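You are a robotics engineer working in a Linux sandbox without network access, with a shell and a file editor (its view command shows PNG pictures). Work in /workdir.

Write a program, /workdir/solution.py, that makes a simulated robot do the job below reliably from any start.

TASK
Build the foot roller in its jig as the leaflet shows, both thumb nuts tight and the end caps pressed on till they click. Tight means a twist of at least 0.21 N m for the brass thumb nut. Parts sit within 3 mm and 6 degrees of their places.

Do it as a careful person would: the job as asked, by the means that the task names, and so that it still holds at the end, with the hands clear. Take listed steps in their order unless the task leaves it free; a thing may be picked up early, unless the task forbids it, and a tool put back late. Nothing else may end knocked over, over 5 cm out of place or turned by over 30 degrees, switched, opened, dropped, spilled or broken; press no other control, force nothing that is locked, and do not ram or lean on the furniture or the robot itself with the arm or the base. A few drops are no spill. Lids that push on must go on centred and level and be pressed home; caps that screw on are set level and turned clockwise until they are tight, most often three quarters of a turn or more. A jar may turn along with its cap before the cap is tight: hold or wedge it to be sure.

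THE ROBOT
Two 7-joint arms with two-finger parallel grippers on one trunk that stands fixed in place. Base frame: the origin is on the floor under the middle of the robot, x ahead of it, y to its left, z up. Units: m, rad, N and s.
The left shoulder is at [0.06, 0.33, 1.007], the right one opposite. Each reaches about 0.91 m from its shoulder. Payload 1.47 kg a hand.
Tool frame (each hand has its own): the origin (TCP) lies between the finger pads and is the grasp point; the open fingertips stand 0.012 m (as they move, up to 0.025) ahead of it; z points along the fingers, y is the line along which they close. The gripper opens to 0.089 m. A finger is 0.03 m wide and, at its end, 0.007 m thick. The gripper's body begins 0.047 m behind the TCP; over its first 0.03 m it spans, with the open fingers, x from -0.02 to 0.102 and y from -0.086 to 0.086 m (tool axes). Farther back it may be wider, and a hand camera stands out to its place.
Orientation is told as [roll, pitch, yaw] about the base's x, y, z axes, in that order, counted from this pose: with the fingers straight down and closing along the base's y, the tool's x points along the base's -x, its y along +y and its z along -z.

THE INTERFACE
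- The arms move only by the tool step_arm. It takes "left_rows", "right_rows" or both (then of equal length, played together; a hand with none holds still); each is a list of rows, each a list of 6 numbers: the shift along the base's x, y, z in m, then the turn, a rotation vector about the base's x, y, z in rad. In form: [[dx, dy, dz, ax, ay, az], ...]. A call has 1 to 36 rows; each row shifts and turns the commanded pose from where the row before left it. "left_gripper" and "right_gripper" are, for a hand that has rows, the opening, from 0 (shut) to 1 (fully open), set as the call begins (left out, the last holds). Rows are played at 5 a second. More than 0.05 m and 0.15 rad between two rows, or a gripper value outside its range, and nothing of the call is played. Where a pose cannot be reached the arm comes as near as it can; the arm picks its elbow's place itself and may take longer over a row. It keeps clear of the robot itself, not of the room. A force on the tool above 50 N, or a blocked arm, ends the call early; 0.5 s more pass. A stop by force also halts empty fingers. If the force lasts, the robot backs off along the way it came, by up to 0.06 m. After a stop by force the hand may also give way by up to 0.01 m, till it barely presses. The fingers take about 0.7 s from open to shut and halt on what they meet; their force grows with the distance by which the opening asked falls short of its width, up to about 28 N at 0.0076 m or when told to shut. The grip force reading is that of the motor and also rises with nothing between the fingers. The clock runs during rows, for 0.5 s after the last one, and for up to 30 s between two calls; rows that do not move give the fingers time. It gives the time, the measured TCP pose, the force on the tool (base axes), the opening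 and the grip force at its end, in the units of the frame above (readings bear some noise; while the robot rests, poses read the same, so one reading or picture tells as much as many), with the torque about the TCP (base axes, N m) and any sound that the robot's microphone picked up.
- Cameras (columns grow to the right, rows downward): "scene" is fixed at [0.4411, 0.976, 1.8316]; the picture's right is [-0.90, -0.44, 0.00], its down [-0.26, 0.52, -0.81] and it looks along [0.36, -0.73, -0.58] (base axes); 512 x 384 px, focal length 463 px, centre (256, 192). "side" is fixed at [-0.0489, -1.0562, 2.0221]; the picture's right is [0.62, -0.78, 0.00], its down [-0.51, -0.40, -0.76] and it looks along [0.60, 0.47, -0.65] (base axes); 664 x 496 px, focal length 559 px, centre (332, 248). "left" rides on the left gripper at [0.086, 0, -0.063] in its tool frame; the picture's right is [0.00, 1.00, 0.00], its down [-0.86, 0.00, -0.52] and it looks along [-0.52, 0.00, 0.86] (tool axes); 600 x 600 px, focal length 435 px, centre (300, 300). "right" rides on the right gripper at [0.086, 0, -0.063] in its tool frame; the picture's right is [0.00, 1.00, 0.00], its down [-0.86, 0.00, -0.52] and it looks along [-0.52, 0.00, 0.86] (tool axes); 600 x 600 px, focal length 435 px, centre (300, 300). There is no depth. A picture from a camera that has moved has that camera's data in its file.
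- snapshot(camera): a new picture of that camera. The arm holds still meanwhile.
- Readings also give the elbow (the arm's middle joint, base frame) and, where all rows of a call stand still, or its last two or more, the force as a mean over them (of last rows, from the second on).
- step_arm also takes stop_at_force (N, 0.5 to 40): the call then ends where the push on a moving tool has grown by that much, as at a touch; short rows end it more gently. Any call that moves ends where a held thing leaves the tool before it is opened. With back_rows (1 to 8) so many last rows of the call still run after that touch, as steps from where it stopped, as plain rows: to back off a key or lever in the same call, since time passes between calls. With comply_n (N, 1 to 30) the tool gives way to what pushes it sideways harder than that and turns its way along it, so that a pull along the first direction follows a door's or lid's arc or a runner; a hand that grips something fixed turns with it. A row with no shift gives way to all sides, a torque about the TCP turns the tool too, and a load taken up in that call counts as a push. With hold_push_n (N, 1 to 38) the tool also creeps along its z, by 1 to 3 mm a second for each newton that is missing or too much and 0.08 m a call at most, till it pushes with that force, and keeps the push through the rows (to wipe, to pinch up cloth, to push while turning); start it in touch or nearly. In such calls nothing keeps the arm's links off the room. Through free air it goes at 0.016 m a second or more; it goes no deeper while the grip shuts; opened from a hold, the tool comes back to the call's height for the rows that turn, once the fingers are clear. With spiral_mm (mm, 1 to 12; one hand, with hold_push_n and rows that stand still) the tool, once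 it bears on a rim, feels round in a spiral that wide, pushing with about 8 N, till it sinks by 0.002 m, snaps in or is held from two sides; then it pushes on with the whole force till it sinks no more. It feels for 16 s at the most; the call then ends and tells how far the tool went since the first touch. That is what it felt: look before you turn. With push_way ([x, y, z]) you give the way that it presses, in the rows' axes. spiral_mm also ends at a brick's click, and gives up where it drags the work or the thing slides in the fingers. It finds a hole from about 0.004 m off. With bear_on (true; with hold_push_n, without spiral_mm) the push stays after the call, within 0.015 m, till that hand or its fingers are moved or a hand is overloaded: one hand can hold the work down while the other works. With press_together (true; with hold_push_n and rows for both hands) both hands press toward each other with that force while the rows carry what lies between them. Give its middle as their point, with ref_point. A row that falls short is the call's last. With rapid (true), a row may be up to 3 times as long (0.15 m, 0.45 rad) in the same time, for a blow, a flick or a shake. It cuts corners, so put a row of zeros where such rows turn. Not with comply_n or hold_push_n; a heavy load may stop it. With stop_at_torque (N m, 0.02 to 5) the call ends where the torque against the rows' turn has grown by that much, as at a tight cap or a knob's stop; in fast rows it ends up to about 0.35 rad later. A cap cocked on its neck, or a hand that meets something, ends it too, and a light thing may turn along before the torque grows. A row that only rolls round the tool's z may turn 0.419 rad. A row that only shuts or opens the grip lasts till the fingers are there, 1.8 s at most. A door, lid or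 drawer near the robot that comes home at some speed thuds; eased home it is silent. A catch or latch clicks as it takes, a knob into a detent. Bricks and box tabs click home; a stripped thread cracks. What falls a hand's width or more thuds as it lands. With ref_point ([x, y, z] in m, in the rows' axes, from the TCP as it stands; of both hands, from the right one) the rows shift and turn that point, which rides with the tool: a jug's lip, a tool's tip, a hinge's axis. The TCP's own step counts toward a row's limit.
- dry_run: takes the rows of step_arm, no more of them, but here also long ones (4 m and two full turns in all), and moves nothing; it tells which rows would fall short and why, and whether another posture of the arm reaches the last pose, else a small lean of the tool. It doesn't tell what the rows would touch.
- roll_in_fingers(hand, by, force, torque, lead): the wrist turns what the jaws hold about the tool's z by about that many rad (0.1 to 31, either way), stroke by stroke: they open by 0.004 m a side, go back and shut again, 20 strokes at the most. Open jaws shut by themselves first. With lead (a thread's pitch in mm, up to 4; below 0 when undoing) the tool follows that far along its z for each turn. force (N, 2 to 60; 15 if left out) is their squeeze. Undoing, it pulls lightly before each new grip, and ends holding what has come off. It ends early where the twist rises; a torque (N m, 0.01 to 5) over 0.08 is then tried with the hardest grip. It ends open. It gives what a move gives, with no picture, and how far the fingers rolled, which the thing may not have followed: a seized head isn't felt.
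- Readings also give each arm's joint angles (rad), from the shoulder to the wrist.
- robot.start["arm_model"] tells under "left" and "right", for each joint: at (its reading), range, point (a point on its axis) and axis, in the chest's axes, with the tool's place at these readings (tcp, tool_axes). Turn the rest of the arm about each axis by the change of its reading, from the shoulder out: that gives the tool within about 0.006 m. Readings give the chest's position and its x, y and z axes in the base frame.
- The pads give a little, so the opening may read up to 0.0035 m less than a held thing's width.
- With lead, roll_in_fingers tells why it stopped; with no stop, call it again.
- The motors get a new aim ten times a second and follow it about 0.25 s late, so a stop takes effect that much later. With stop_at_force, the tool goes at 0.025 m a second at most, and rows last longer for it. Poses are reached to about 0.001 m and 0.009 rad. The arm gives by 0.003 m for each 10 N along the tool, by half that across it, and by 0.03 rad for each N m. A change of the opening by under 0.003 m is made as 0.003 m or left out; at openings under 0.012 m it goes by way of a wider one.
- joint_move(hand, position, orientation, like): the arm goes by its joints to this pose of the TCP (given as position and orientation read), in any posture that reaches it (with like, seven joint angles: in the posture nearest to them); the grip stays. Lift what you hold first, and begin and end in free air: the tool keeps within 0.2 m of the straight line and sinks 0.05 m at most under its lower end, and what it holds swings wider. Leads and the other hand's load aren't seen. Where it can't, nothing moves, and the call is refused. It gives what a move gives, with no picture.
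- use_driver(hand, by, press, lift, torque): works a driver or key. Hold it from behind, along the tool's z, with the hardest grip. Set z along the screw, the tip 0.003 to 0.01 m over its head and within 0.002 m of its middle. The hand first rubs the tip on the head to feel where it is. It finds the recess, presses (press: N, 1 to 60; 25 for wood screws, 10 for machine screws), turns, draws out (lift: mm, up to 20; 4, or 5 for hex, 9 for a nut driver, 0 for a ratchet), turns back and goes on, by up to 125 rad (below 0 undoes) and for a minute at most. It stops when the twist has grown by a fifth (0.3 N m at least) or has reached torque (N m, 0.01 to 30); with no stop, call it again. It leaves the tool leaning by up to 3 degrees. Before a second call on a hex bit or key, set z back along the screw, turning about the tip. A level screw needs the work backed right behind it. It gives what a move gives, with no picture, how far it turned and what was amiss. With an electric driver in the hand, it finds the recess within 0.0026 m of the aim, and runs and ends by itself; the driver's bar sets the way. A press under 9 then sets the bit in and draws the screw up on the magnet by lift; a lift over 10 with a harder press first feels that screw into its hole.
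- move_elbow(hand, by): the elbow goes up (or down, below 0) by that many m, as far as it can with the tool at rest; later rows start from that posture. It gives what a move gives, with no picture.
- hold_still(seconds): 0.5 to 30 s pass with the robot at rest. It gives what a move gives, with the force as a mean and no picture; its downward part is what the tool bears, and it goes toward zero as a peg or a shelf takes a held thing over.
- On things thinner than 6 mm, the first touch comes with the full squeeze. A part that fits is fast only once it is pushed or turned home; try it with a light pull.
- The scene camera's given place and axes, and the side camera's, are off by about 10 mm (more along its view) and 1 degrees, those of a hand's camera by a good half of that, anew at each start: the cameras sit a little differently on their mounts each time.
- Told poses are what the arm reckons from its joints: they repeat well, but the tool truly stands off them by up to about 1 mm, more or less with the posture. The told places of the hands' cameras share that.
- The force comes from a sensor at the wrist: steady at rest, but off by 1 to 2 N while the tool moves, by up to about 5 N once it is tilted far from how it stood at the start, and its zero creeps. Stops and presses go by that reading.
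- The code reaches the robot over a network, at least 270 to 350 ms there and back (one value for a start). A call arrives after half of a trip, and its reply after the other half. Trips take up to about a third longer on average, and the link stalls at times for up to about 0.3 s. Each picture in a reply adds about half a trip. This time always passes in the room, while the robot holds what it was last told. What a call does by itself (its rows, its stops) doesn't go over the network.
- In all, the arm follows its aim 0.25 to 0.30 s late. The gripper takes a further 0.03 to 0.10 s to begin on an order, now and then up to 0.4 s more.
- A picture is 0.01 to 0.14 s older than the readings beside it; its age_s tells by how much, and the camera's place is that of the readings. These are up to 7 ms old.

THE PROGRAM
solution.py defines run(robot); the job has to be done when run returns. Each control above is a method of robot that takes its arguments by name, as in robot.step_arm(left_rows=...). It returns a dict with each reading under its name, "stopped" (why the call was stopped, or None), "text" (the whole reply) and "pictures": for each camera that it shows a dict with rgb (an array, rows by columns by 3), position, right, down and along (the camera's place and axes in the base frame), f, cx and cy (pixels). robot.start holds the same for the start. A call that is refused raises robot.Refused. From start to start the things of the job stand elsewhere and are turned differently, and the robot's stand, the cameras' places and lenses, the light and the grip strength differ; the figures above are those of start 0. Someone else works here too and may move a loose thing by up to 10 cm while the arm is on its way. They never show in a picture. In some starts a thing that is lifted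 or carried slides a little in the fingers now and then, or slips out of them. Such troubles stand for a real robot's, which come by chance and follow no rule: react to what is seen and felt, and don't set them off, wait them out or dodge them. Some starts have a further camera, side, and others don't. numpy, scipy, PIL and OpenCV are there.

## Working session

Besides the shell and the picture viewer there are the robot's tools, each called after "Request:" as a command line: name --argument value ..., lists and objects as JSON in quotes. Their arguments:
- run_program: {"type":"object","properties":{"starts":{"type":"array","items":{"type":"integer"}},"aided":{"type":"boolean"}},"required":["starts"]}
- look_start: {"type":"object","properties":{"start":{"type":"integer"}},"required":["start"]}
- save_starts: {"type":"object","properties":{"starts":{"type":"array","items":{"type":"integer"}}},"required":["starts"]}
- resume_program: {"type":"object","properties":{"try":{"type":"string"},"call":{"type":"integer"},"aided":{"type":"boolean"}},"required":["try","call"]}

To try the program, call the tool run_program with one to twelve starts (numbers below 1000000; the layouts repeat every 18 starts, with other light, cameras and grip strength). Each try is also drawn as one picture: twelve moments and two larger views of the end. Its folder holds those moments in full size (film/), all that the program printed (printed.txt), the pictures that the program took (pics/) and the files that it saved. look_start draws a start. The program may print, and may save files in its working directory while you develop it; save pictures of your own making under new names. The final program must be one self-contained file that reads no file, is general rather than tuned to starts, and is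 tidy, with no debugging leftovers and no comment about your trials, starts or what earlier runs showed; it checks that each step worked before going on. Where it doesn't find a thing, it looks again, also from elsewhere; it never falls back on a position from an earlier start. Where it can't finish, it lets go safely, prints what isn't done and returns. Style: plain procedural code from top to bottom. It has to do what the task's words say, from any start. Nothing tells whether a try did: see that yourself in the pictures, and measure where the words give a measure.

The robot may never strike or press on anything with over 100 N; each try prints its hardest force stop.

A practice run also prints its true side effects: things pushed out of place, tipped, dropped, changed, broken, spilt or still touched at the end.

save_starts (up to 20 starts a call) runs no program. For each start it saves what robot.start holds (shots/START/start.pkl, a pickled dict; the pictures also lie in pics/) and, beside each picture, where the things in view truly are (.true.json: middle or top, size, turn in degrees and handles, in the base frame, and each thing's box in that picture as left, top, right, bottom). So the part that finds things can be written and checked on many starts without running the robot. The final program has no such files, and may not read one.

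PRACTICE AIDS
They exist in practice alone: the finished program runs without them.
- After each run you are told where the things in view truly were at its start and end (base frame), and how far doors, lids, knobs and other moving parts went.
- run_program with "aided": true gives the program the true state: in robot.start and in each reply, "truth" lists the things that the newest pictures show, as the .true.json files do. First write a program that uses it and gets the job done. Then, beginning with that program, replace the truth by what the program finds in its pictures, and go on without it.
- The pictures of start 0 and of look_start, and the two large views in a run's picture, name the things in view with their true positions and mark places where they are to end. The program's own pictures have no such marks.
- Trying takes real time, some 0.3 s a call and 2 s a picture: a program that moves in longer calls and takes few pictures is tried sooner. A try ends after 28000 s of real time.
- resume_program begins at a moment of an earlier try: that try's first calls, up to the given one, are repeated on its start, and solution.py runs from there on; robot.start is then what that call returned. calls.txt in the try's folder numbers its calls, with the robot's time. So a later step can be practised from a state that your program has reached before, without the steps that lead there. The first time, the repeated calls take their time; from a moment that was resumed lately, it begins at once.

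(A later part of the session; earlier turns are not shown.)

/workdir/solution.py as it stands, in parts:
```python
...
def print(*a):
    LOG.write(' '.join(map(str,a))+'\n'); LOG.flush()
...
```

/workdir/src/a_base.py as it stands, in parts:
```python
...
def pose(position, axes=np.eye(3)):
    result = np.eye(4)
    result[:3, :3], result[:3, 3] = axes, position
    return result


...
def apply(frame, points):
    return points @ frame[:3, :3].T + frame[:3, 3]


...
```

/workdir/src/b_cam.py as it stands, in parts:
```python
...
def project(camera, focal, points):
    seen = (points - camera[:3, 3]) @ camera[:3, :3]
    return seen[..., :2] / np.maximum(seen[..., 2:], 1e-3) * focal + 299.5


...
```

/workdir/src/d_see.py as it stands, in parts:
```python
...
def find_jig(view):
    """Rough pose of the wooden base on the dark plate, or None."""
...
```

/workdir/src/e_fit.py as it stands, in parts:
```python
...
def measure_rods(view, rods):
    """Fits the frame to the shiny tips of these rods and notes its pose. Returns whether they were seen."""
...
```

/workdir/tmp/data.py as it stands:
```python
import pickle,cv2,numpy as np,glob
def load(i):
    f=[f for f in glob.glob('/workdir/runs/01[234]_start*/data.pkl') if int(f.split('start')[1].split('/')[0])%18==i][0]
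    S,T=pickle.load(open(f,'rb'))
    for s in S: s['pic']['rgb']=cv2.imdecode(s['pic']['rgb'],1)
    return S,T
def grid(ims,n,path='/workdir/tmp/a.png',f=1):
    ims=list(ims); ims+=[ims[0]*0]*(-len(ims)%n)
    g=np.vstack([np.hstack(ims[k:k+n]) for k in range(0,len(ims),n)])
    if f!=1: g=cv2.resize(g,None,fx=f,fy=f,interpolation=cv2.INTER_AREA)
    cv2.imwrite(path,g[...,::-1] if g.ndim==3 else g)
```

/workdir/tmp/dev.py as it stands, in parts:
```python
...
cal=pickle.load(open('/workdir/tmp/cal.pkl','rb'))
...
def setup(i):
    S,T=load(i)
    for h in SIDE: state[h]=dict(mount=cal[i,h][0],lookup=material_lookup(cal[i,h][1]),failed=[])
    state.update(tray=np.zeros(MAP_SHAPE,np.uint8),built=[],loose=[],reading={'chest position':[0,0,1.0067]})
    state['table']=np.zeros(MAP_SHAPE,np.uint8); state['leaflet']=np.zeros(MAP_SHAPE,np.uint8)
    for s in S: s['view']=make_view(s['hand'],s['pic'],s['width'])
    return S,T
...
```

```bash
cd /workdir && cat src/f_plan.py tmp/dev.py tmp/t_plan.py
```

```text
# ---------------------------------------------------------------- choosing grips

def shoulder(hand):
    return np.array(state["reading"]["chest position"]) + [0.06, 0.33 * SIDE[hand], 0]


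def bearing(hand, places):
    """The heading from the shoulder to a place."""
    apart = places - shoulder(hand)
    return np.arctan2(apart[..., 1], apart[..., 0])


def wrist_spin(hand, tools):
    """How far the camera's side of the hand is turned from facing away from the shoulder."""
    spin = np.arctan2(tools[..., 0, 1], -tools[..., 1, 1]) - bearing(hand, tools[..., :3, 3])
    return (spin + np.pi) % (2 * np.pi) - np.pi


def stretch(hand, tools):
    """Distance from shoulder to wrist joint; that joint sits 0.247 m behind the TCP and 0.076 m aside."""
    apart = shoulder(hand) - tools[..., :3, 3] + 0.247 * tools[..., :3, 2]
    along = (apart * tools[..., :3, 2]).sum(-1)
    return np.hypot(along, np.sqrt((apart ** 2).sum(-1) - along ** 2) - 0.076)


def strain(hand, tools):
    """How awkward poses are for an arm; infinite where it cannot take them or lift out of them."""
    reach = np.maximum(stretch(hand, tools), stretch(hand, pose(0.05 * UP) @ tools))
    spin, down = wrist_spin(hand, tools), -tools[..., 2, 2]
    wrist = tools[..., :3, 3] - 0.247 * tools[..., :3, 2]
    possible = ((reach < LONGEST_STRETCH) & (np.abs(spin) < 2.6) & (wrist[..., 0] > 0.25)
                & (wrist[..., 2] - 0.076 * np.sqrt(np.maximum(1 - down ** 2, 0)) > 0.855))
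    for failed in state[hand]["failed"]:
        possible &= ((np.linalg.norm(tools[..., :2, 3] - failed[:2, 3], axis=-1) > 0.1)
                     | (np.linalg.norm(tools[..., :3, :3] - failed[:3, :3], axis=(-2, -1)) > 0.45))
    return np.where(possible, (np.maximum(reach - 0.58, 0) / 0.04) ** 2 + 0.4 * spin ** 2, np.inf)


def height_maps(without=None):
    """How high things stand on the table, widened by a narrow and by a generous margin."""
    heights = np.where(state["tray"], TRAY_Z, TABLE_Z).astype(np.float32)
    loose = [apply(frame, outer_points(kind)) for kind, frame in state["loose"] if frame is not without]
    for points in sorted(jig_solids() + loose, key=lambda points: points[:, 2].max()):
        fill(heights, points, points[:, 2].max())
    heights = np.maximum(heights, TABLE_Z + np.minimum(0.006 * cv2.distanceTransform(state["leaflet"], cv2.DIST_L2, 5), 0.35))
    return cv2.dilate(heights, disc(4)), cv2.dilate(heights, disc(10))


def crowding(kind, tools, heights, spare):
    """A cost for each pose of a hand that opens by spare round a part; infinite where it meets something."""
    (low, high), (wide_low, wide_high) = hand_boxes(2 * SIZE[kind][0]), hand_boxes(2 * SIZE[kind][0] + spare)
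    half = np.vstack([np.stack(np.meshgrid(*[np.linspace(a, b, int((b - a) / 0.012) + 2) for a, b in zip(*box)]), -1).reshape(-1, 3)
                      for box in zip(np.minimum(low, wide_low), np.maximum(high, wide_high))])
    points = np.vstack([half, half * [1, -1, 1]]) @ tools[:, :3, :3].transpose(0, 2, 1) + tools[:, None, :3, 3]
    cells = cell(points)
    touches, is_close = ((points[..., 2] - grid[cells]).min(1) < 0.0012 for grid in heights)
    return np.where(touches, np.inf, 1.5 * is_close)


def grip(kind, axes, bite, gap, along=0.0):
    """A part's pose in the tool frame when gripped with these tool axes.

    Its axis crosses the pads at bite behind the fingertips, and the fingers end at gap above its foot.
    """
    width = 2 * SIZE[kind][0]
    place = [along, 0, 0] - axes[:, 2] * (fingertip_z(width) - bite)
    pad = corners(*hand_boxes(width))[0]
    place[2] = gap - SIZE[kind][1] - (np.vstack([pad, pad * [1, -1, 1]]) @ axes[2]).min()
    return np.linalg.inv(pose(place, axes))


def grips(kind):
    """All the grips for a kind of part, and a cost for each."""
    if kind == "bar":
        choices = [(grip(kind, turn([roll, 0, 0]) @ lean(heading, tilt), 0.012, 0.0025, along),
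                    3 * (tilt - 0.4) ** 2 + 15 * abs(along) + 40 * abs(roll))
                   for heading in (0, np.pi) for tilt in (-0.3, 0, 0.2, 0.4, 0.6, 0.8)
                   for along in (0, 0.046, -0.046) for roll in (0, 0.2, -0.2)]
    else:
        gap, least_bite = (0.01, 0.006) if kind in ROLLERS else (0.0025, 0.002)
        choices = [(grip(kind, lean(0, tilt), bite, gap), 5 * (abs(tilt) - 0.55) ** 2 + 2 * (tilt < 0) + 2 * (bite == least_bite))
                   for tilt in (0.4, 0.55, 0.7, 0.85, 1.0, 1.12, 1.22, -0.65, -0.85, -1.05)
                   for bite in (min(0.015 / abs(np.tan(tilt)), 0.02), least_bite)]
    return np.array([held for held, _ in choices]), np.array([cost for _, cost in choices])


def alike(kind, frame):
    """The poses in which a part looks and works the same as in this one."""
    if kind == "bar":
        return frame[None]
    x, y, z = frame[:3, 2]
    level = pose(frame[:3, 3], turn(UP * np.arctan2(y, x)) @ turn([0, np.arctan2(np.hypot(x, y), z), 0]))
    return np.array([level @ pose(np.zeros(3), turn(UP * spin) @ turn([flip, 0, 0]))
                     for flip in ((0, np.pi) if kind in ROLLERS else (0,)) for spin in np.arange(24) * np.pi / 12])


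def hand_poses(hand, kind, frame, helds, heights, spare):
    """For each grip, the poses of the hand with the part at frame, and their costs."""
    tools = alike(kind, frame)[None] @ np.linalg.inv(helds)[:, None]
    costs = strain(hand, tools)
    for row_tools, row_costs in zip(tools, costs):
        possible = np.isfinite(row_costs)
        row_costs[possible] += crowding(kind, row_tools[possible], heights, spare)
    return tools, costs


def best_pose(hand, kind, frame, held, heights, spare, near=None):
    """The best pose of the hand with the part at frame, turned little from near if given; None without one."""
    (tools,), (costs,) = hand_poses(hand, kind, frame, held[None], heights, spare)
    if near is not None:
        costs += 20 * np.linalg.norm(tools[:, :3, :3] - near[:3, :3], axis=(1, 2))
    return tools[costs.argmin()] if np.isfinite(costs.min()) else None


def resting_places(kind, heights):
    """Poses in which a part can be laid down on the free table in front of the jig."""
    headings = [turn(UP * angle) for angle in np.arange(6 if kind in ROLLERS else 12) * np.pi / 6]
    if kind == "bar":
        postures = [(axes, SIZE[kind][1]) for axes in headings]
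    else:
        postures = [(np.eye(3), SIZE[kind][1])] + [(axes @ turn([0, np.pi / 2, 0]), SIZE[kind][0]) for axes in headings]
    places = []
    for axes, height in postures:
        frames = [pose(np.r_[state["jig"][:2, 3] + offset, TABLE_Z + height], axes) for offset in RESTING_OFFSETS]
        outlines = [cell(apply(frame, outer_points(kind))) for frame in frames]
        places += [frame for frame, at in zip(frames, outlines)
                   if state["table"][at].all() and heights[1][at].max() < TABLE_Z + 0.001][:2]
    return places


def plan_move(kind, frame, goal):
    """The hand and grip to take a part with, and where to lay it down if it takes two grips to the goal."""
    helds, ease = grips(kind)
    heights = height_maps(frame)

    def costs_at(place, spare):
        return np.array([hand_poses(hand, kind, place, helds, heights, spare)[1].min(1) for hand in SIDE])

    start, end = costs_at(frame, PICK_SPARE) + ease, costs_at(goal, PLACE_SPARE)
    end[:, np.abs(helds[:, 1, 2]) > 0.1] = np.inf
    options = [(start + end, None)]
    if (start + end).min() > 8:
        for place in resting_places(kind, heights):
            between = costs_at(place, PICK_SPARE)
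            options.append((start + between + (between + ease + end).min() + 4, place))
    costs, place = min(options, key=lambda option: option[0].min())
    hand, choice = np.unravel_index(costs.argmin(), costs.shape)
    return (list(SIDE)[hand], helds[choice], place) if np.isfinite(costs.min()) else None
import sys,time,glob; sys.path.insert(0,'/workdir/tmp')
from data import *
exec(''.join(open(f).read() for f in sorted(glob.glob('/workdir/src/[a-f]_*.py'))))
np.set_printoptions(precision=3,suppress=True,linewidth=200)
cal=pickle.load(open('/workdir/tmp/cal.pkl','rb'))
def kind_of(n): return next((k for k in SIZE if k in n),None) if 'board' not in n else None
def setup(i):
    S,T=load(i)
    for h in SIDE: state[h]=dict(mount=cal[i,h][0],lookup=material_lookup(cal[i,h][1]),failed=[])
    state.update(tray=np.zeros(MAP_SHAPE,np.uint8),built=[],loose=[],reading={'chest position':[0,0,1.0067]})
    state['table']=np.zeros(MAP_SHAPE,np.uint8); state['leaflet']=np.zeros(MAP_SHAPE,np.uint8)
    for s in S: s['view']=make_view(s['hand'],s['pic'],s['width'])
    return S,T
def draw(s,kind,P,txt='',N=200):
    v=s['view']; c=P[:3,3]; u=project(v['camera'],435,c); r=(SIZE[kind][0]*1.9 if kind!='bar' else .12)*435/np.linalg.norm(v['camera'][:3,3]-c)
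    k=2*r/N; im=cv2.warpAffine(s['pic']['rgb'],np.array([[k,0,u[0]-r],[0,k,u[1]-r]]),(N,N),flags=cv2.WARP_INVERSE_MAP|cv2.INTER_CUBIC)
    for f in (outline_points,hole_points):
        for q in (project(v['camera'],435,apply(P,f(kind,P,v)[0]))-u+r)/k: cv2.circle(im,(int(round(q[0])),int(round(q[1]))),0,(255,0,0),-1)
    cv2.putText(im,txt,(2,12),0,.45,(255,0,255),1); return im
def true_of(s):
    return min([t for t in s['truth'] if t['name']==s['tag'][1]] or [None],key=lambda t:t and np.linalg.norm(np.subtract(t['centre'],s['tag'][2])))
from dev import *
from multiprocessing import Pool
LY={(3,.531):4,(8,.672):83,(8,.806):169,(10,.748):173,(14,.515):97,(14,.459):180,(16,.706):175,(17,.614):89,(5,.786):179,(11,.734):0}
def one(i):
    S,T=setup(i); out=f'{i}: '
    state['jig']=find_jig(S[0]['view']); j0=state['jig']
    for k in (1,2):
        ok=measure_rods(S[k]['view'],range(4)); out+=f"{ok:d}{(state['jig'][:3,3]*1000).round(1)}{np.arctan2(state['jig'][1,0],state['jig'][0,0]):.3f} "; j=state['jig']; state['jig']=j0
    state['jig']=j
    for s in S:
        if s['tag'] in('first','survey'): extend_maps(s['view'])
    for s in S:
        if s['tag'] in('first','survey'): update_loose_parts(s['view'])
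    out+=f"n={len(state['loose'])}\n    "
    for n,(kind,P) in enumerate(state['loose']):
        t=min(T,key=lambda t:np.linalg.norm(t['centre'][:2]-P[:2,3]))
        if kind_of(t['name'])==kind and kind!='cap':
            P[:3,3]=t['centre']
            if t['tilt']>2: P[:3,:3]=turn(UP*np.radians(LY[i,t['centre'][0]]))@turn([0,np.radians(t['tilt']),0])
            else: P[2,3]=(TRAY_Z if t['foot_top_z'][0]>.745 else TABLE_Z)+SIZE[kind][1]
            if kind=='bar': P[:3,:3]=turn(UP*np.radians(t['yaw']+180))
            if t['tilt']<2 and (t['foot_top_z'][0]>.745)!=bool(state['tray'][cell(P[:3,3])]): out+='TRAY? '
    H=height_maps()[0]; im=cv2.applyColorMap(np.uint8(np.clip(np.sqrt(np.clip(H-.7399,0,1))*500,0,255)),cv2.COLORMAP_JET); im[state['table']==0]//=2
    jobs=[(k,r,BASE_Z+.019+.038*l) for l,L in enumerate(LAYERS) for r,k in enumerate(L)]+[('bar',0,.893),('nut',0,.91),('nut',3,.91),('cap',1,.909),('cap',2,.909)]
    for kind,rod,z in jobs:
        goal=seat(kind,rod,RELEASE_Z[kind])
        c=[f for k,f in state['loose'] if k==kind]
        if not c: out+='MISSING '; continue
        P=min(c,key=lambda f:np.linalg.norm(f[:2,3]-goal[:2,3])); Q=P
        out+=kind[0]+('L' if abs(P[2,2])<.5 else 'T' if abs(P[2,2])<.99 else '')+':'
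        for leg in range(3):
            t0=time.time(); pl=plan_move(kind,P,goal); dt=time.time()-t0
            if pl is None: out+='NONE'; break
            h,held,place=pl; G=np.linalg.inv(held); out+=h[0].upper()+'%.2f'%np.arcsin(G[2,0])+('roll' if abs(held[1,2])>.1 else '')
            state['loose']=[e for e in state['loose'] if e[1] is not P]
            if place is None: break
            P=place; state['loose'].append((kind,P)); out+='>'
        state['built'].append((kind,rod,z)); out+=' '
    return out,cv2.resize(im[::-1,::-1],None,fx=.28,fy=.28)[...,::-1]
cv2.setNumThreads(1)
R=Pool(2).map(one,range(18))
for r in R: print(r[0])
grid([r[1] for r in R],4)
```

```bash
cd /workdir/tmp && sed -i "s/LY\[i,t\['centre'\]\[0\]\]/LY.get((i,t['centre'][0]),0)/" t_plan.py && time OMP_NUM_THREADS=1 python t_plan.py; cat data.py lib0.py
```

```text
0: 1[ 730.4 -199.8    2.3]1.570 1[ 729.8 -198.9    2.3]1.572 n=17
    r:R0.55 s:R0.55 s:R0.55 r:R0.55 s:R0.55 j:R0.70 j:R0.55 s:R0.55 r:L0.85 s:R0.85 s:R0.55 r:R0.55 b:R0.60>R0.60 n:R0.55 n:R0.55 c:R0.55 c:R0.55 
1: 1[ 729.9 -199.7    2.1]1.571 1[ 729.6 -199.7    2. ]1.570 n=17
    r:R0.55 s:R0.70 s:R0.55 r:R0.55 s:R0.55 j:R0.85 j:R0.55 s:R0.55 r:L0.85 s:R0.70 s:R0.55 r:R0.70 b:R0.60>R0.60 n:R0.55 n:R0.55 c:R0.55 c:R0.55 
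2: 1[579.8 -99.5   1.8]1.570 1[579.3 -99.2   1.6]1.570 n=17
    r:R0.55 s:L0.55 s:R0.70 r:L0.55 s:R0.55 j:L0.55 j:L0.85 s:R0.55 r:L0.55 s:L0.55 s:R0.55 r:L0.55 b:R0.40 n:L0.55 n:R0.55 c:R0.55 c:R0.55 
3: 1[ 681.4 -150.3    2.8]1.571 1[ 680.6 -150.3    2.9]1.572 n=17
    r:R0.55 s:R0.55 s:R0.55 r:R0.55 s:R0.55 j:L0.70 jL:L1.22 s:R0.55 r:L0.55 s:L0.70 s:R0.55 r:R0.70 b:R0.20 n:R0.55 n:R0.55 c:R0.55 c:R0.55 
4: 1[ 580.4 -199.6    2.3]1.572 1[ 579.9 -199.8    2.1]1.572 n=17
    r:L0.55 s:R0.55 s:R0.55 r:L0.70 s:L0.55 j:L0.55 j:L0.55 s:R0.55 r:L0.55 s:L0.55 s:R0.55 r:L0.70 b:R0.40 n:R0.55 n:R0.55 c:R0.55 c:R0.55 
5: 1[730.2  -0.6   1.5]1.572 1[729.5  -0.7   1.5]1.572 n=17
    r:L0.70 s:R0.55 s:R0.55 r:R0.70 s:L0.70 j:L0.55 j:L0.70 s:R0.55 r:L0.70 sT:L0.55 s:R0.55 r:L0.70 b:R0.60 n:L0.55 n:R0.55 c:R0.55 c:R0.55 
6: 1[682.9   2.2  -1.6]1.600 1[675.    5.7  -0.3]1.553 n=17
    r:L0.55 s:R0.55 s:R0.55 r:L0.55 s:R0.70 j:L0.55 j:L0.55 s:R0.55 r:L0.55 s:L0.55 s:R0.55 r:L0.55 b:R0.40 n:R0.55 n:R0.55 c:R0.55 c:R0.55 
7: 1[ 630.6 -100.6    1.9]1.570 1[ 630.1 -100.3    1.9]1.568 n=17
    r:R0.55 s:R0.55 s:R0.70 r:L0.55 s:R0.55 j:L0.55 j:L0.55 s:R0.55 r:L0.55 s:L0.55 s:R0.55 r:L0.55 b:R0.40 n:R0.55 n:R0.55 c:R0.55 c:R0.55 
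8: 1[ 730.4 -100.3    2.4]1.572 1[ 730.2 -100.2    2.3]1.571 n=17
    r:R0.70 s:R0.55 s:R0.55 r:R0.55 s:R0.55 j:L0.70 j:L0.85 s:R0.55 r:L0.70 sL:L-1.05 sL:R1.12 r:L0.85 b:R-0.00>R0.80 n:R0.55 n:R0.55 c:R0.55 c:R0.55 
9: 1[ 680.9 -200.1    2.2]1.569 1[ 680.5 -200.3    2.6]1.570 n=17
    r:R0.55 s:R0.70 s:R0.55 r:R0.70 s:R0.55 j:R0.55 j:R0.40 s:R0.70 r:L0.70 s:L0.70 s:R0.55 r:R0.70 b:R0.20 n:R0.55 n:R0.55 c:R0.55 c:R0.55 
10: 1[680.5  -0.5   2.2]1.570 1[680.1  -0.9   2.3]1.572 n=17
    r:L0.55 s:L0.55 s:R0.55 r:L0.55 s:L0.55 jL:L-1.05 j:L0.55 s:R0.55 r:L0.55 s:L0.55 s:R0.55 r:L0.55 b:R0.60 n:L0.55 n:R0.55 c:R0.55 c:R0.55 
11: 1[ 679.4 -200.4    1.5]1.568 1[ 679.2 -201.1    1.3]1.568 n=17
    r:R0.55 s:R0.55 s:R0.55 r:R0.55 s:R0.55 j:R0.55 j:R0.55 s:R0.55 r:R0.55 s:R0.55 s:R0.55 rT:L0.85 b:R0.20 n:R0.55 n:R0.55 c:R0.55 c:R0.55 
12: 1[680.3 -49.9   2. ]1.573 1[680.  -49.5   2.2]1.574 n=17
    r:R0.55 s:R0.55 s:R0.55 r:L0.55 s:L0.55 j:L0.55 j:L0.55 s:R0.70 r:L0.55 s:L0.55 s:R0.55 r:L0.55 b:R0.40 n:L0.55 n:R0.55 c:R0.55 c:R0.55 
13: 1[680.6 -50.5   1.6]1.569 1[680.4 -51.    2.2]1.569 n=17
    r:R0.55 s:R0.55 s:R0.55 r:R0.70 s:R0.55 j:L0.55 j:L0.55 s:R0.70 r:L0.55 s:L0.55 s:R0.55 r:L0.55 b:R0.40 n:L0.55 n:R0.55 c:R0.55 c:R0.55 
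14: 1[ 581.  -101.3    1.4]1.566 1[ 580.5 -101.5    1.8]1.566 n=17
    TRAY? TRAY? r:R0.55 s:L0.55 s:R0.55 r:L0.55 s:R0.55 j:L0.55 j:L0.55 s:R0.55 r:L0.55 s:L0.55 sL:R1.00 rT:L0.55 b:R0.40 n:R0.55 n:R0.55 c:R0.55 c:R0.55 
15: 1[730.2 -49.9   2.6]1.570 1[729.7 -50.    2.2]1.570 n=17
    r:L0.55 s:R0.55 s:R0.55 r:R0.55 s:L0.55 j:L0.70 j:L0.70 s:R0.55 r:L0.55 s:L0.70 s:R0.55 r:L0.70 b:R0.60 n:R0.55 n:R0.55 c:R0.55 c:R0.55 
16: 1[ 630.1 -149.7    2.1]1.572 1[ 629.8 -150.1    2. ]1.572 n=17
    r:L0.55 s:R0.55 s:R0.55 r:R0.55 s:L0.55 j:L0.55 j:L0.55 s:R0.55 r:L0.55 sL:L-1.05 s:R0.55 r:L0.70 b:R0.40 n:R0.55 n:R0.55 c:R0.55 c:R0.55 
17: 1[680.7 -49.7   2.5]1.572 1[680.  -49.2   2.6]1.575 n=17
    r:R0.55 s:R0.55 s:R0.55 r:L0.55 s:R0.55 j:L0.55 j:L0.55 s:R0.70 r:L0.55 s:L0.55 sL:R1.00 r:L0.55 b:R0.40 n:L0.55 n:R0.55 c:R0.55 c:R0.55 
import pickle,cv2,numpy as np,glob
def load(i):
    f=[f for f in glob.glob('/workdir/runs/01[234]_start*/data.pkl') if int(f.split('start')[1].split('/')[0])%18==i][0]
    S,T=pickle.load(open(f,'rb'))
    for s in S: s['pic']['rgb']=cv2.imdecode(s['pic']['rgb'],1)
    return S,T
def grid(ims,n,path='/workdir/tmp/a.png',f=1):
    ims=list(ims); ims+=[ims[0]*0]*(-len(ims)%n)
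    g=np.vstack([np.hstack(ims[k:k+n]) for k in range(0,len(ims),n)])
    if f!=1: g=cv2.resize(g,None,fx=f,fy=f,interpolation=cv2.INTER_AREA)
    cv2.imwrite(path,g[...,::-1] if g.ndim==3 else g)
import numpy as np, pickle, time
from scipy.spatial.transform import Rotation as Rot
np.set_printoptions(precision=4,suppress=True,linewidth=160)
R0=np.diag([-1.,1,-1]); UP=np.array([0,0,1.])
def Rm(rpy): return Rot.from_euler('xyz',rpy).as_matrix()@R0
def lean(az,tilt,roll=0): return Rot.from_euler('ZYZ',[az,-tilt,np.pi+roll]).as_matrix()@R0
st={}; shots=[]; RB=[None]
def tipz(w): return np.sqrt(.055**2-(w/2-.009)**2)-.0299
def note(h,r,tag=''):
    st.update(r)
    KN=('mean force','position','orientation','force','wrist_torque','width','gripper_force','joint angles','elbow')
    extra=[l for l in r['text'].split('\n') if not l.startswith(tuple(a+'_'+b+':' for a in('left','right') for b in KN)+('chest','time_s','left joints','right joints','stopped in'))]
    print(f"{st['time_s']:.0f}",tag,st[h+'_position'],'F',st.get(h+'_force'),'T',st[h+'_wrist_torque'],'w',st[h+'_width'],st[h+'_gripper_force'],r['stopped'] or '',*extra)
    return r
def go(h,p,Rb=None,g=None,v=0.04,tag='',hold=2,**k):
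    p0=np.array(st[h+'_position']); Ra=Rm(st[h+'_orientation'])
    if Rb is None: Rb=Ra
    d=np.array(p)-p0; w=Rot.from_matrix(Rb@Ra.T).as_rotvec()
    n=min(36-hold,int(max(np.linalg.norm(d)/v,np.linalg.norm(w)/0.12))+1)
    kw={h+'_rows':[list(np.r_[d,w]/n)]*n+[[0.]*6]*hold}
    if g is not None: kw[h+'_gripper']=g
    return note(h,RB[0].step_arm(**kw,**k),tag)
def rows(h,rs,g=None,tag='',**k):
    kw={h+'_rows':[list(map(float,r)) for r in rs]}
    if g is not None: kw[h+'_gripper']=g
    return note(h,RB[0].step_arm(**kw,**k),tag)
def grip(h,w,tag='grip'): return rows(h,[[0]*6],w/.089,tag)
def snap(h,tag=''):
    r=RB[0].snapshot(camera=h)
    shots.append((h,r['pictures'][h],dict(((k,v) for k,v in st.items() if k not in('pictures','arm_model')),tag=tag,truth=r.get('truth'))))
    pickle.dump(shots,open('shots.pkl','wb'))
    return r.get('truth')
def near(T,p):
    t=min(T,key=lambda t:np.linalg.norm(np.array(t['centre'])-p)); return t['name'],t['centre'],t['tilt']
def begin(robot):
    RB[0]=robot; st.update(robot.start)
def unwind(h):
    s=1 if h=='left' else -1
    go(h,[0.45,s*0.45,1.08],Rm([0,0,-s*np.sign(st[h+'_joint angles'][6])*1.6]))
    go(h,[0.5,s*0.45,1.05],lean(0,.5))
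def find(T,name,p):
    return np.array(min([t for t in T if name in t['name']],key=lambda t:np.linalg.norm(np.array(t['centre'])-p))['centre'])
def pick(h,name,p,R,w,up,off=np.zeros(3)):
    for k in range(3):
        go(h,np.r_[p[:2],.9]+off,R,(w+.016)/.089); T=snap(h,'hover'); q=find(T,name,p)
        if np.linalg.norm(q[:2]-p[:2])>.005: p=q; continue
        go(h,q+UP*up+off,R,v=.01,tag='down',stop_at_force=8); grip(h,0)
        ok=st[h+'_width']>w-.005
        go(h,q+UP*(up+.02)+off,R,v=.01,tag='lift')
        if ok: return q
real	0m46.009s
user	1m27.470s
sys	0m2.476s
```

View /workdir/tmp/a.png

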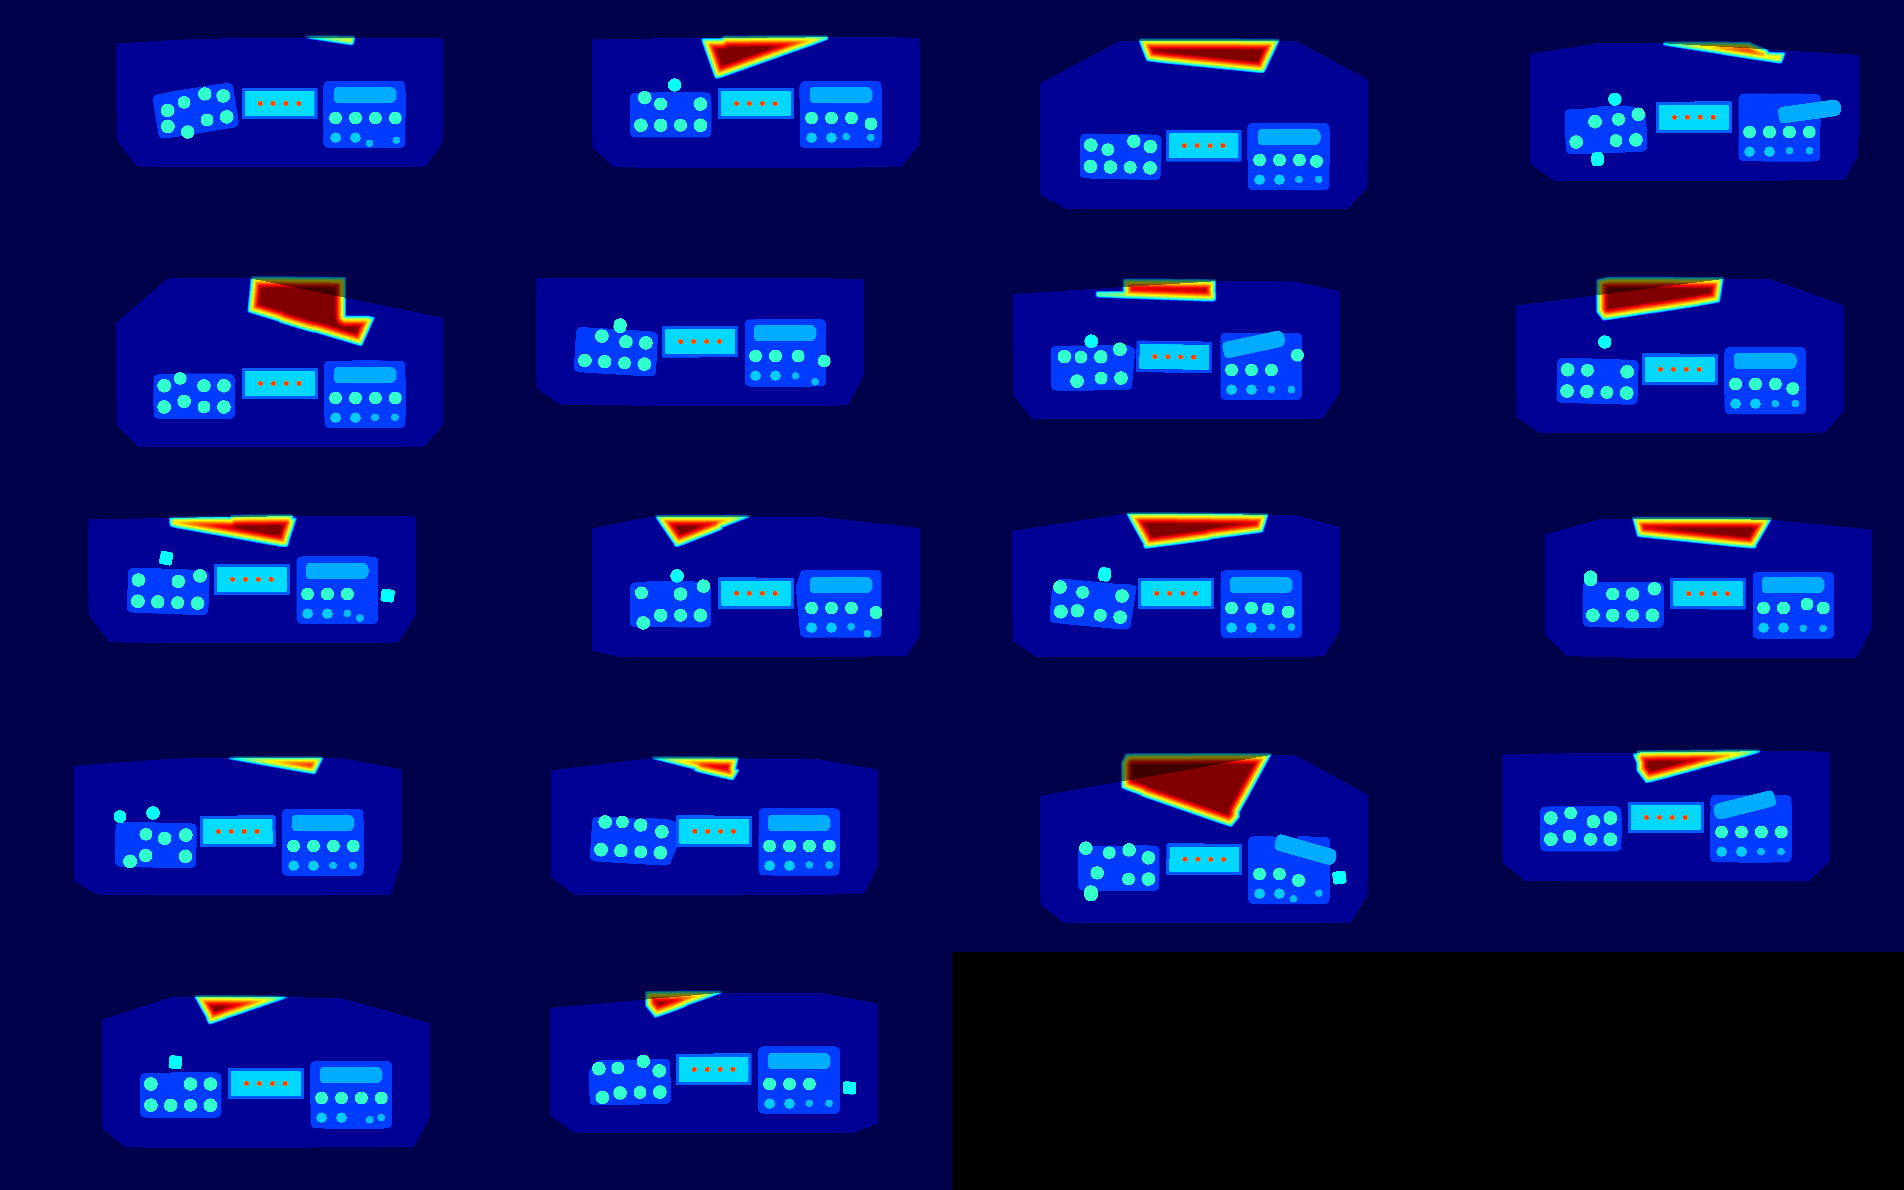

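```bash
cd /workdir/tmp && cat > t_rod.py <<'E'
from dev import *
ims=[]
for i in (6,5,14,7,11,0):
    S,T=setup(i)
    j0=state['jig']=find_jig(S[0]['view'])
    print(i,j0[:3,3],np.arctan2(j0[1,0],j0[0,0]),[ (t['name'],t['centre'],t['yaw'],t.get('size'),t['foot_top_z']) for t in T if 'base' in t['name'] or 'rod' in t['name'] or 'frame' in t['name']])
    for k in (1,2):
        s=S[k]; v=s['view']; state['jig']=j0; measure_rods(v,range(4))
        print('   ',s['tag'],v['camera'][:3,3],state['jig'][:3,3])
        P=apply(state['jig'],np.array([[x,0,z] for x,z in zip(ROD_OFFSETS,TIP_Z)])); u=project(v['camera'],435,P)
        im=s['pic']['rgb'].copy()
        for q in u: cv2.circle(im,(int(q[0]),int(q[1])),12,(255,0,0),1)
        c=u.mean(0).astype(int); ims.append(cv2.getRectSubPix(im,(560,150),(float(c[0]),float(c[1]))))
grid(ims,2,'/workdir/tmp/b.png')
E
python t_rod.py
```

```text
6 [0.682 0.009 0.   ] 1.5707963267948963 []
    jig [ 0.681 -0.012  1.071] [ 0.683  0.002 -0.002]
    jig [ 0.634 -0.     1.068] [ 0.675  0.006 -0.   ]
5 [ 0.728 -0.002  0.   ] 1.5707963267948963 []
    jig [ 0.728 -0.014  1.062] [ 0.73  -0.001  0.001]
    jig [ 0.683 -0.002  1.06 ] [ 0.73  -0.001  0.002]
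14 [ 0.581 -0.1    0.   ] 1.5707963267948963 []
    jig [ 0.583 -0.11   1.069] [ 0.581 -0.101  0.001]
    jig [ 0.536 -0.099  1.068] [ 0.581 -0.102  0.002]
7 [ 0.63  -0.101  0.   ] 1.5707963267948963 [('axle frame', [0.63, -0.1, 0.832], -90.0, [0.215, 0.05, 0.161], [0.752, 0.913])]
    jig [ 0.634 -0.112  1.071] [ 0.631 -0.101  0.002]
    jig [ 0.586 -0.102  1.069] [ 0.63  -0.1    0.002]
11 [ 0.678 -0.205  0.   ] 1.5707963267948963 []
    jig [ 0.679 -0.212  1.069] [ 0.679 -0.2    0.002]
    jig [ 0.632 -0.2    1.066] [ 0.679 -0.201  0.001]
0 [ 0.731 -0.203  0.   ] 1.5912016980130845 []
    jig [ 0.733 -0.211  1.071] [ 0.73  -0.2    0.002]
    jig [ 0.688 -0.199  1.07 ] [ 0.73  -0.199  0.002]
```

View /workdir/tmp/b.png

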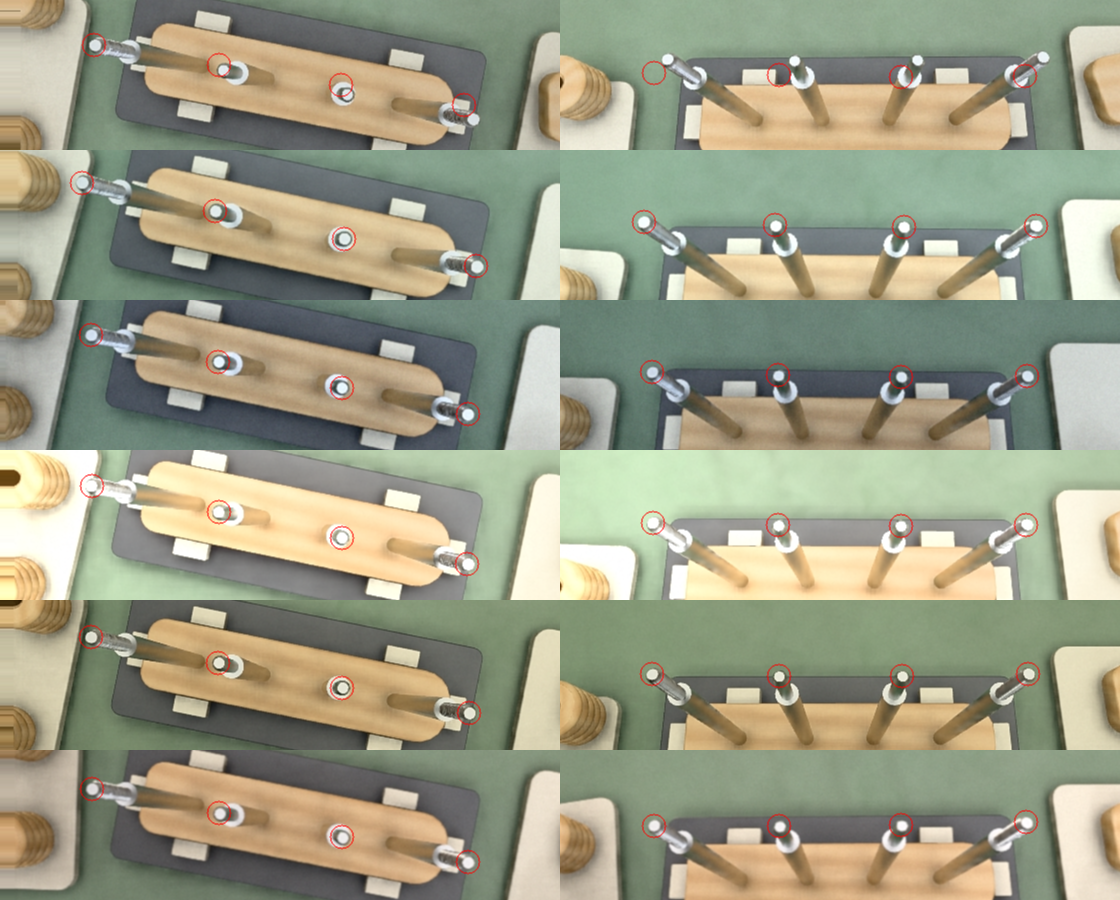

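```bash
cd /workdir/tmp && df -h /workdir | tail -1 && du -sh /workdir/runs && cat > t2.py <<'E'
from dev import *
print('quality',sorted(round(v[2],2) for v in cal.values()))
for i in (0,6,14):
    S,T=load(i)
    for h in SIDE:
        D=[];E=[];A=[]
        for s in S:
            if s['hand']!=h: continue
            p=s['pic']; told=pose(p["position"], np.c_[p["right"], p["down"], p["along"]])@np.linalg.inv(pose(CAMERA_AT,CAMERA_AXES))
            R=Rotation.from_euler('xyz',s['rpy']).as_matrix()@TOOL_DOWN
            d=told[:3,3]-s['tcp']; D.append(d); E.append(d@R); A.append(Rotation.from_matrix(R.T@told[:3,:3]).as_rotvec())
        print(i,h,len(D),'base',np.mean(D,0)*1e3,np.std(D,0)*1e3,'tool',np.mean(E,0)*1e3,np.std(E,0)*1e3,'rot',np.mean(A,0)*1e3,np.std(A,0)*1e3)
E
python t2.py; ls ../runs; cat ../runs/010_start*/printed.txt | tail -60 | cut -c1-220
```

```text
/dev/vda        252G  2.3G   79G   3% /
826M	/workdir/runs
002_start1
003_start0
004_start0
005_start0
006_start4
007_start5
008_start5
009_start5
010_start5
011_start21
011_start26
011_start32
012_start44
013_start18
013_start19
013_start20
013_start22
013_start23
013_start24
013_start25
013_start27
013_start28
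013_start29
013_start30
013_start39
014_start31
014_start33
014_start34
014_start35
014_start50
269 grip [0.7304, 0.0696, 0.9371] F [-0.5, -0.3, -0.2] T [0.04, -0.07, 0.04] w 0.04 0.0 
273  [0.727, 0.0664, 0.9383] F [-0.5, -0.2, -0.1] T [0.05, -0.05, -0.01] w 0.04 0.1 
275  [0.7271, 0.0662, 0.9314] F [-0.3, -0.3, -0.2] T [0.06, -0.04, 0.0] w 0.04 0.0 
276 grip [0.7276, 0.0658, 0.9316] F [0.6, -0.7, -0.2] T [0.07, -0.03, 0.0] w 0.0275 23.5 
277 twist [0.7273, 0.0659, 0.9316] F [1.0, -2.3, -0.1] T [0.01, -0.11, 0.15] w 0.0275 24.0 
279 twist [0.7273, 0.066, 0.9316] F [0.4, -1.6, -0.2] T [0.08, -0.06, 0.15] w 0.0275 23.6 
280 twist [0.7273, 0.0661, 0.9316] F [0.3, -0.9, -0.3] T [0.13, 0.0, 0.15] w 0.0275 23.7 
282 twist [0.7271, 0.0663, 0.9316] F [1.1, -1.0, -0.2] T [-0.04, -0.12, 0.19] w 0.0275 23.7 
284 twist [0.7272, 0.0667, 0.9316] F [0.6, -0.6, -0.3] T [0.08, -0.11, 0.18] w 0.0275 24.0 
285 twist [0.7267, 0.0669, 0.9316] F [0.7, -0.2, -0.2] T [0.12, -0.06, 0.23] w 0.0275 23.6 
286 twist [0.727, 0.0672, 0.9315] F [0.7, -0.2, 0.0] T [0.12, -0.06, 0.14] w 0.0282 23.9 
288 twist [0.7265, 0.0674, 0.9317] F [0.8, -0.2, -0.1] T [0.15, -0.1, 0.17] w 0.0282 23.7 
289 twist [0.7267, 0.0678, 0.9317] F [1.2, -0.1, -0.4] T [0.05, -0.12, 0.17] w 0.0282 23.9 
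291 twist [0.7265, 0.068, 0.9316] F [0.7, 1.5, -0.4] T [0.1, -0.1, 0.11] w 0.0282 23.6 
292 twist [0.7261, 0.068, 0.9317] F [1.2, 1.4, -0.1] T [0.03, -0.15, 0.16] w 0.0282 24.0 
294 twist [0.7263, 0.0679, 0.9316] F [1.3, 1.3, 0.0] T [0.04, -0.16, 0.11] w 0.0282 24.0 
295 twist [0.7269, 0.068, 0.9314] F [1.0, 0.1, -0.2] T [0.12, -0.12, 0.11] w 0.0275 23.8 
297 twist [0.7265, 0.0679, 0.9313] F [0.8, 0.1, -0.2] T [0.07, -0.1, 0.07] w 0.0275 23.9 
[{'name': 'brass thumb nut', 'centre': [0.729, 0.07, 0.911], 'size': [0.028, 0.027, 0.019], 'yaw': 158.0, 'tilt': 0, 'foot_top_z': [0.901, 0.92]}, {'name': 'brass thumb nut', 'centre': [0.608, -0.27, 0.758], 'size': [0.0
298 grip [0.7265, 0.0679, 0.9312] F [-0.4, -0.4, -0.3] T [0.07, -0.06, 0.03] w 0.04 0.1 
301  [0.7307, 0.0709, 0.938] F [-0.4, -0.3, -0.1] T [0.06, -0.05, -0.01] w 0.04 0.1 
302  [0.7313, 0.0702, 0.932] F [-0.4, -0.3, 0.1] T [0.04, -0.04, 0.0] w 0.04 0.0 
304 grip [0.7314, 0.0704, 0.9326] F [0.2, -0.3, -0.1] T [-0.03, -0.05, 0.06] w 0.0269 24.4 
305 twist [0.7314, 0.0704, 0.9326] F [0.8, -0.4, -0.1] T [0.05, -0.1, 0.33] w 0.0269 23.5 
307 twist [0.7315, 0.0704, 0.9326] F [0.8, -0.2, -0.3] T [-0.02, -0.11, 0.29] w 0.0269 24.2 
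308 twist [0.7316, 0.0704, 0.9326] F [1.0, -0.4, -0.2] T [-0.03, -0.09, 0.34] w 0.0269 24.1 
310 twist [0.7315, 0.0703, 0.9326] F [0.4, -1.0, -0.1] T [-0.04, -0.09, 0.35] w 0.0272 23.3 
311 twist [0.7315, 0.0704, 0.9327] F [0.6, -0.3, 0.1] T [-0.01, -0.06, 0.23] w 0.0272 23.9 
313 twist [0.7319, 0.0706, 0.9326] F [0.5, -0.2, 0.0] T [0.07, -0.08, 0.2] w 0.0275 24.4 
314 twist [0.7313, 0.0707, 0.9328] F [1.3, 1.1, -0.4] T [0.01, -0.2, 0.27] w 0.0275 23.9 
316 twist [0.7319, 0.0706, 0.9328] F [0.7, 1.7, -0.1] T [0.2, -0.06, 0.2] w 0.0275 23.7 
317 twist [0.7314, 0.0709, 0.9329] F [1.2, 2.3, 0.1] T [0.11, -0.14, 0.22] w 0.0275 24.1 
318 twist [0.7318, 0.071, 0.9329] F [1.2, 2.0, 0.2] T [0.07, -0.15, 0.21] w 0.0282 23.8 
320 twist [0.7316, 0.071, 0.9329] F [1.0, 3.1, 1.2] T [0.15, -0.09, 0.2] w 0.0282 23.5 
321 twist [0.7315, 0.071, 0.933] F [1.2, 3.1, 1.2] T [0.08, -0.12, 0.17] w 0.0282 23.8 
323 twist [0.7314, 0.0709, 0.9331] F [1.3, 2.9, 1.4] T [0.13, -0.13, 0.16] w 0.0282 24.5 
324 twist [0.7319, 0.071, 0.933] F [1.4, 3.2, 0.7] T [0.12, -0.18, 0.17] w 0.0282 23.5 
[{'name': 'brass thumb nut', 'centre': [0.728, 0.069, 0.911], 'size': [0.028, 0.027, 0.019], 'yaw': 152.0, 'tilt': 1, 'foot_top_z': [0.901, 0.921]}, {'name': 'brass thumb nut', 'centre': [0.608, -0.27, 0.758], 'size': [0
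327 grip [0.7325, 0.0709, 0.933] F [-0.6, -0.3, -0.1] T [0.05, -0.08, 0.01] w 0.04 0.1 
329  [0.7306, 0.07, 0.9316] F [-0.7, -0.1, -0.3] T [0.04, -0.1, -0.02] w 0.04 0.1 
330 grip [0.7307, 0.0697, 0.9317] F [-0.4, -1.0, 0.2] T [0.06, -0.04, -0.04] w 0.0269 23.8 
332 twist [0.7308, 0.0698, 0.9317] F [0.3, -0.5, 0.4] T [0.06, -0.02, -0.28] w 0.0262 23.9 stopped in row 4 (right hand): the torque grew by the amount asked; the commanded pose is now the measured one
[0.003, 0.45, -2.351]
333 grip [0.7309, 0.0697, 0.9314] F [-0.5, -0.1, -0.3] T [0.04, -0.08, -0.02] w 0.04 0.0 
335  [0.7312, 0.0711, 0.9326] F [-0.6, -0.1, -0.3] T [0.04, -0.09, -0.02] w 0.04 0.0 
336 grip [0.7313, 0.0709, 0.933] F [-0.2, -0.7, 0.4] T [0.08, -0.1, -0.01] w 0.0269 24.1 
338 twist [0.7314, 0.071, 0.933] F [0.6, 0.2, 1.0] T [0.03, -0.06, -0.12] w 0.0269 24.2 stopped in row 4 (right hand): the torque grew by the amount asked; the commanded pose is now the measured one
[0.005, 0.454, -2.365]
339 grip [0.7313, 0.071, 0.9327] F [-0.6, 0.0, -0.2] T [0.02, -0.07, -0.01] w 0.04 0.0 
341  [0.7316, 0.0711, 0.9324] F [-0.5, -0.1, -0.2] T [0.04, -0.07, -0.01] w 0.04 0.0 
342 grip [0.7316, 0.071, 0.9325] F [-0.2, -0.2, -0.1] T [0.03, -0.06, -0.03] w 0.0269 24.4 
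348 twist [0.7318, 0.0711, 0.9324] F [0.7, 2.0, -0.4] T [0.05, -0.23, 0.23] w 0.0275 23.9 
[-0.005, 0.452, -2.597]
349 grip [0.7319, 0.0703, 0.932] F [-0.6, -0.1, -0.3] T [0.03, -0.09, -0.01] w 0.04 0.1 
351  [0.7311, 0.071, 0.9321] F [-0.4, 0.1, -0.5] T [0.01, -0.07, -0.03] w 0.04 0.1 
352 grip [0.7311, 0.0709, 0.9321] F [-0.7, -0.1, -0.4] T [0.01, -0.08, -0.03] w 0.0269 23.9 
[{'name': 'brass thumb nut', 'centre': [0.73, 0.07, 0.91], 'size': [0.028, 0.027, 0.019], 'yaw': 152.0, 'tilt': 0, 'foot_top_z': [0.901, 0.92]}, {'name': 'brass thumb nut', 'centre': [0.608, -0.27, 0.758], 'size': [0.028
354 grip [0.7311, 0.0709, 0.9321] F [-0.6, 0.2, -0.4] T [0.0, -0.09, -0.04] w 0.0403 0.0 
355  [0.7311, 0.0704, 0.9717] F [-0.4, -0.3, -0.1] T [0.06, -0.05, 0.0] w 0.0403 0.0 Traceback (most recent call last):
  File "/workdir/tmp/t2.py", line 2, in <module>
    print('quality',sorted(round(v[2],2) for v in cal.values()))
                    ~~~~~~^^^^^^^^^^^^^^^^^^^^^^^^^^^^^^^^^^^^^
  File "/workdir/tmp/t2.py", line 2, in <genexpr>
    print('quality',sorted(round(v[2],2) for v in cal.values()))
                                 ~^^^
IndexError: tuple index out of range
```

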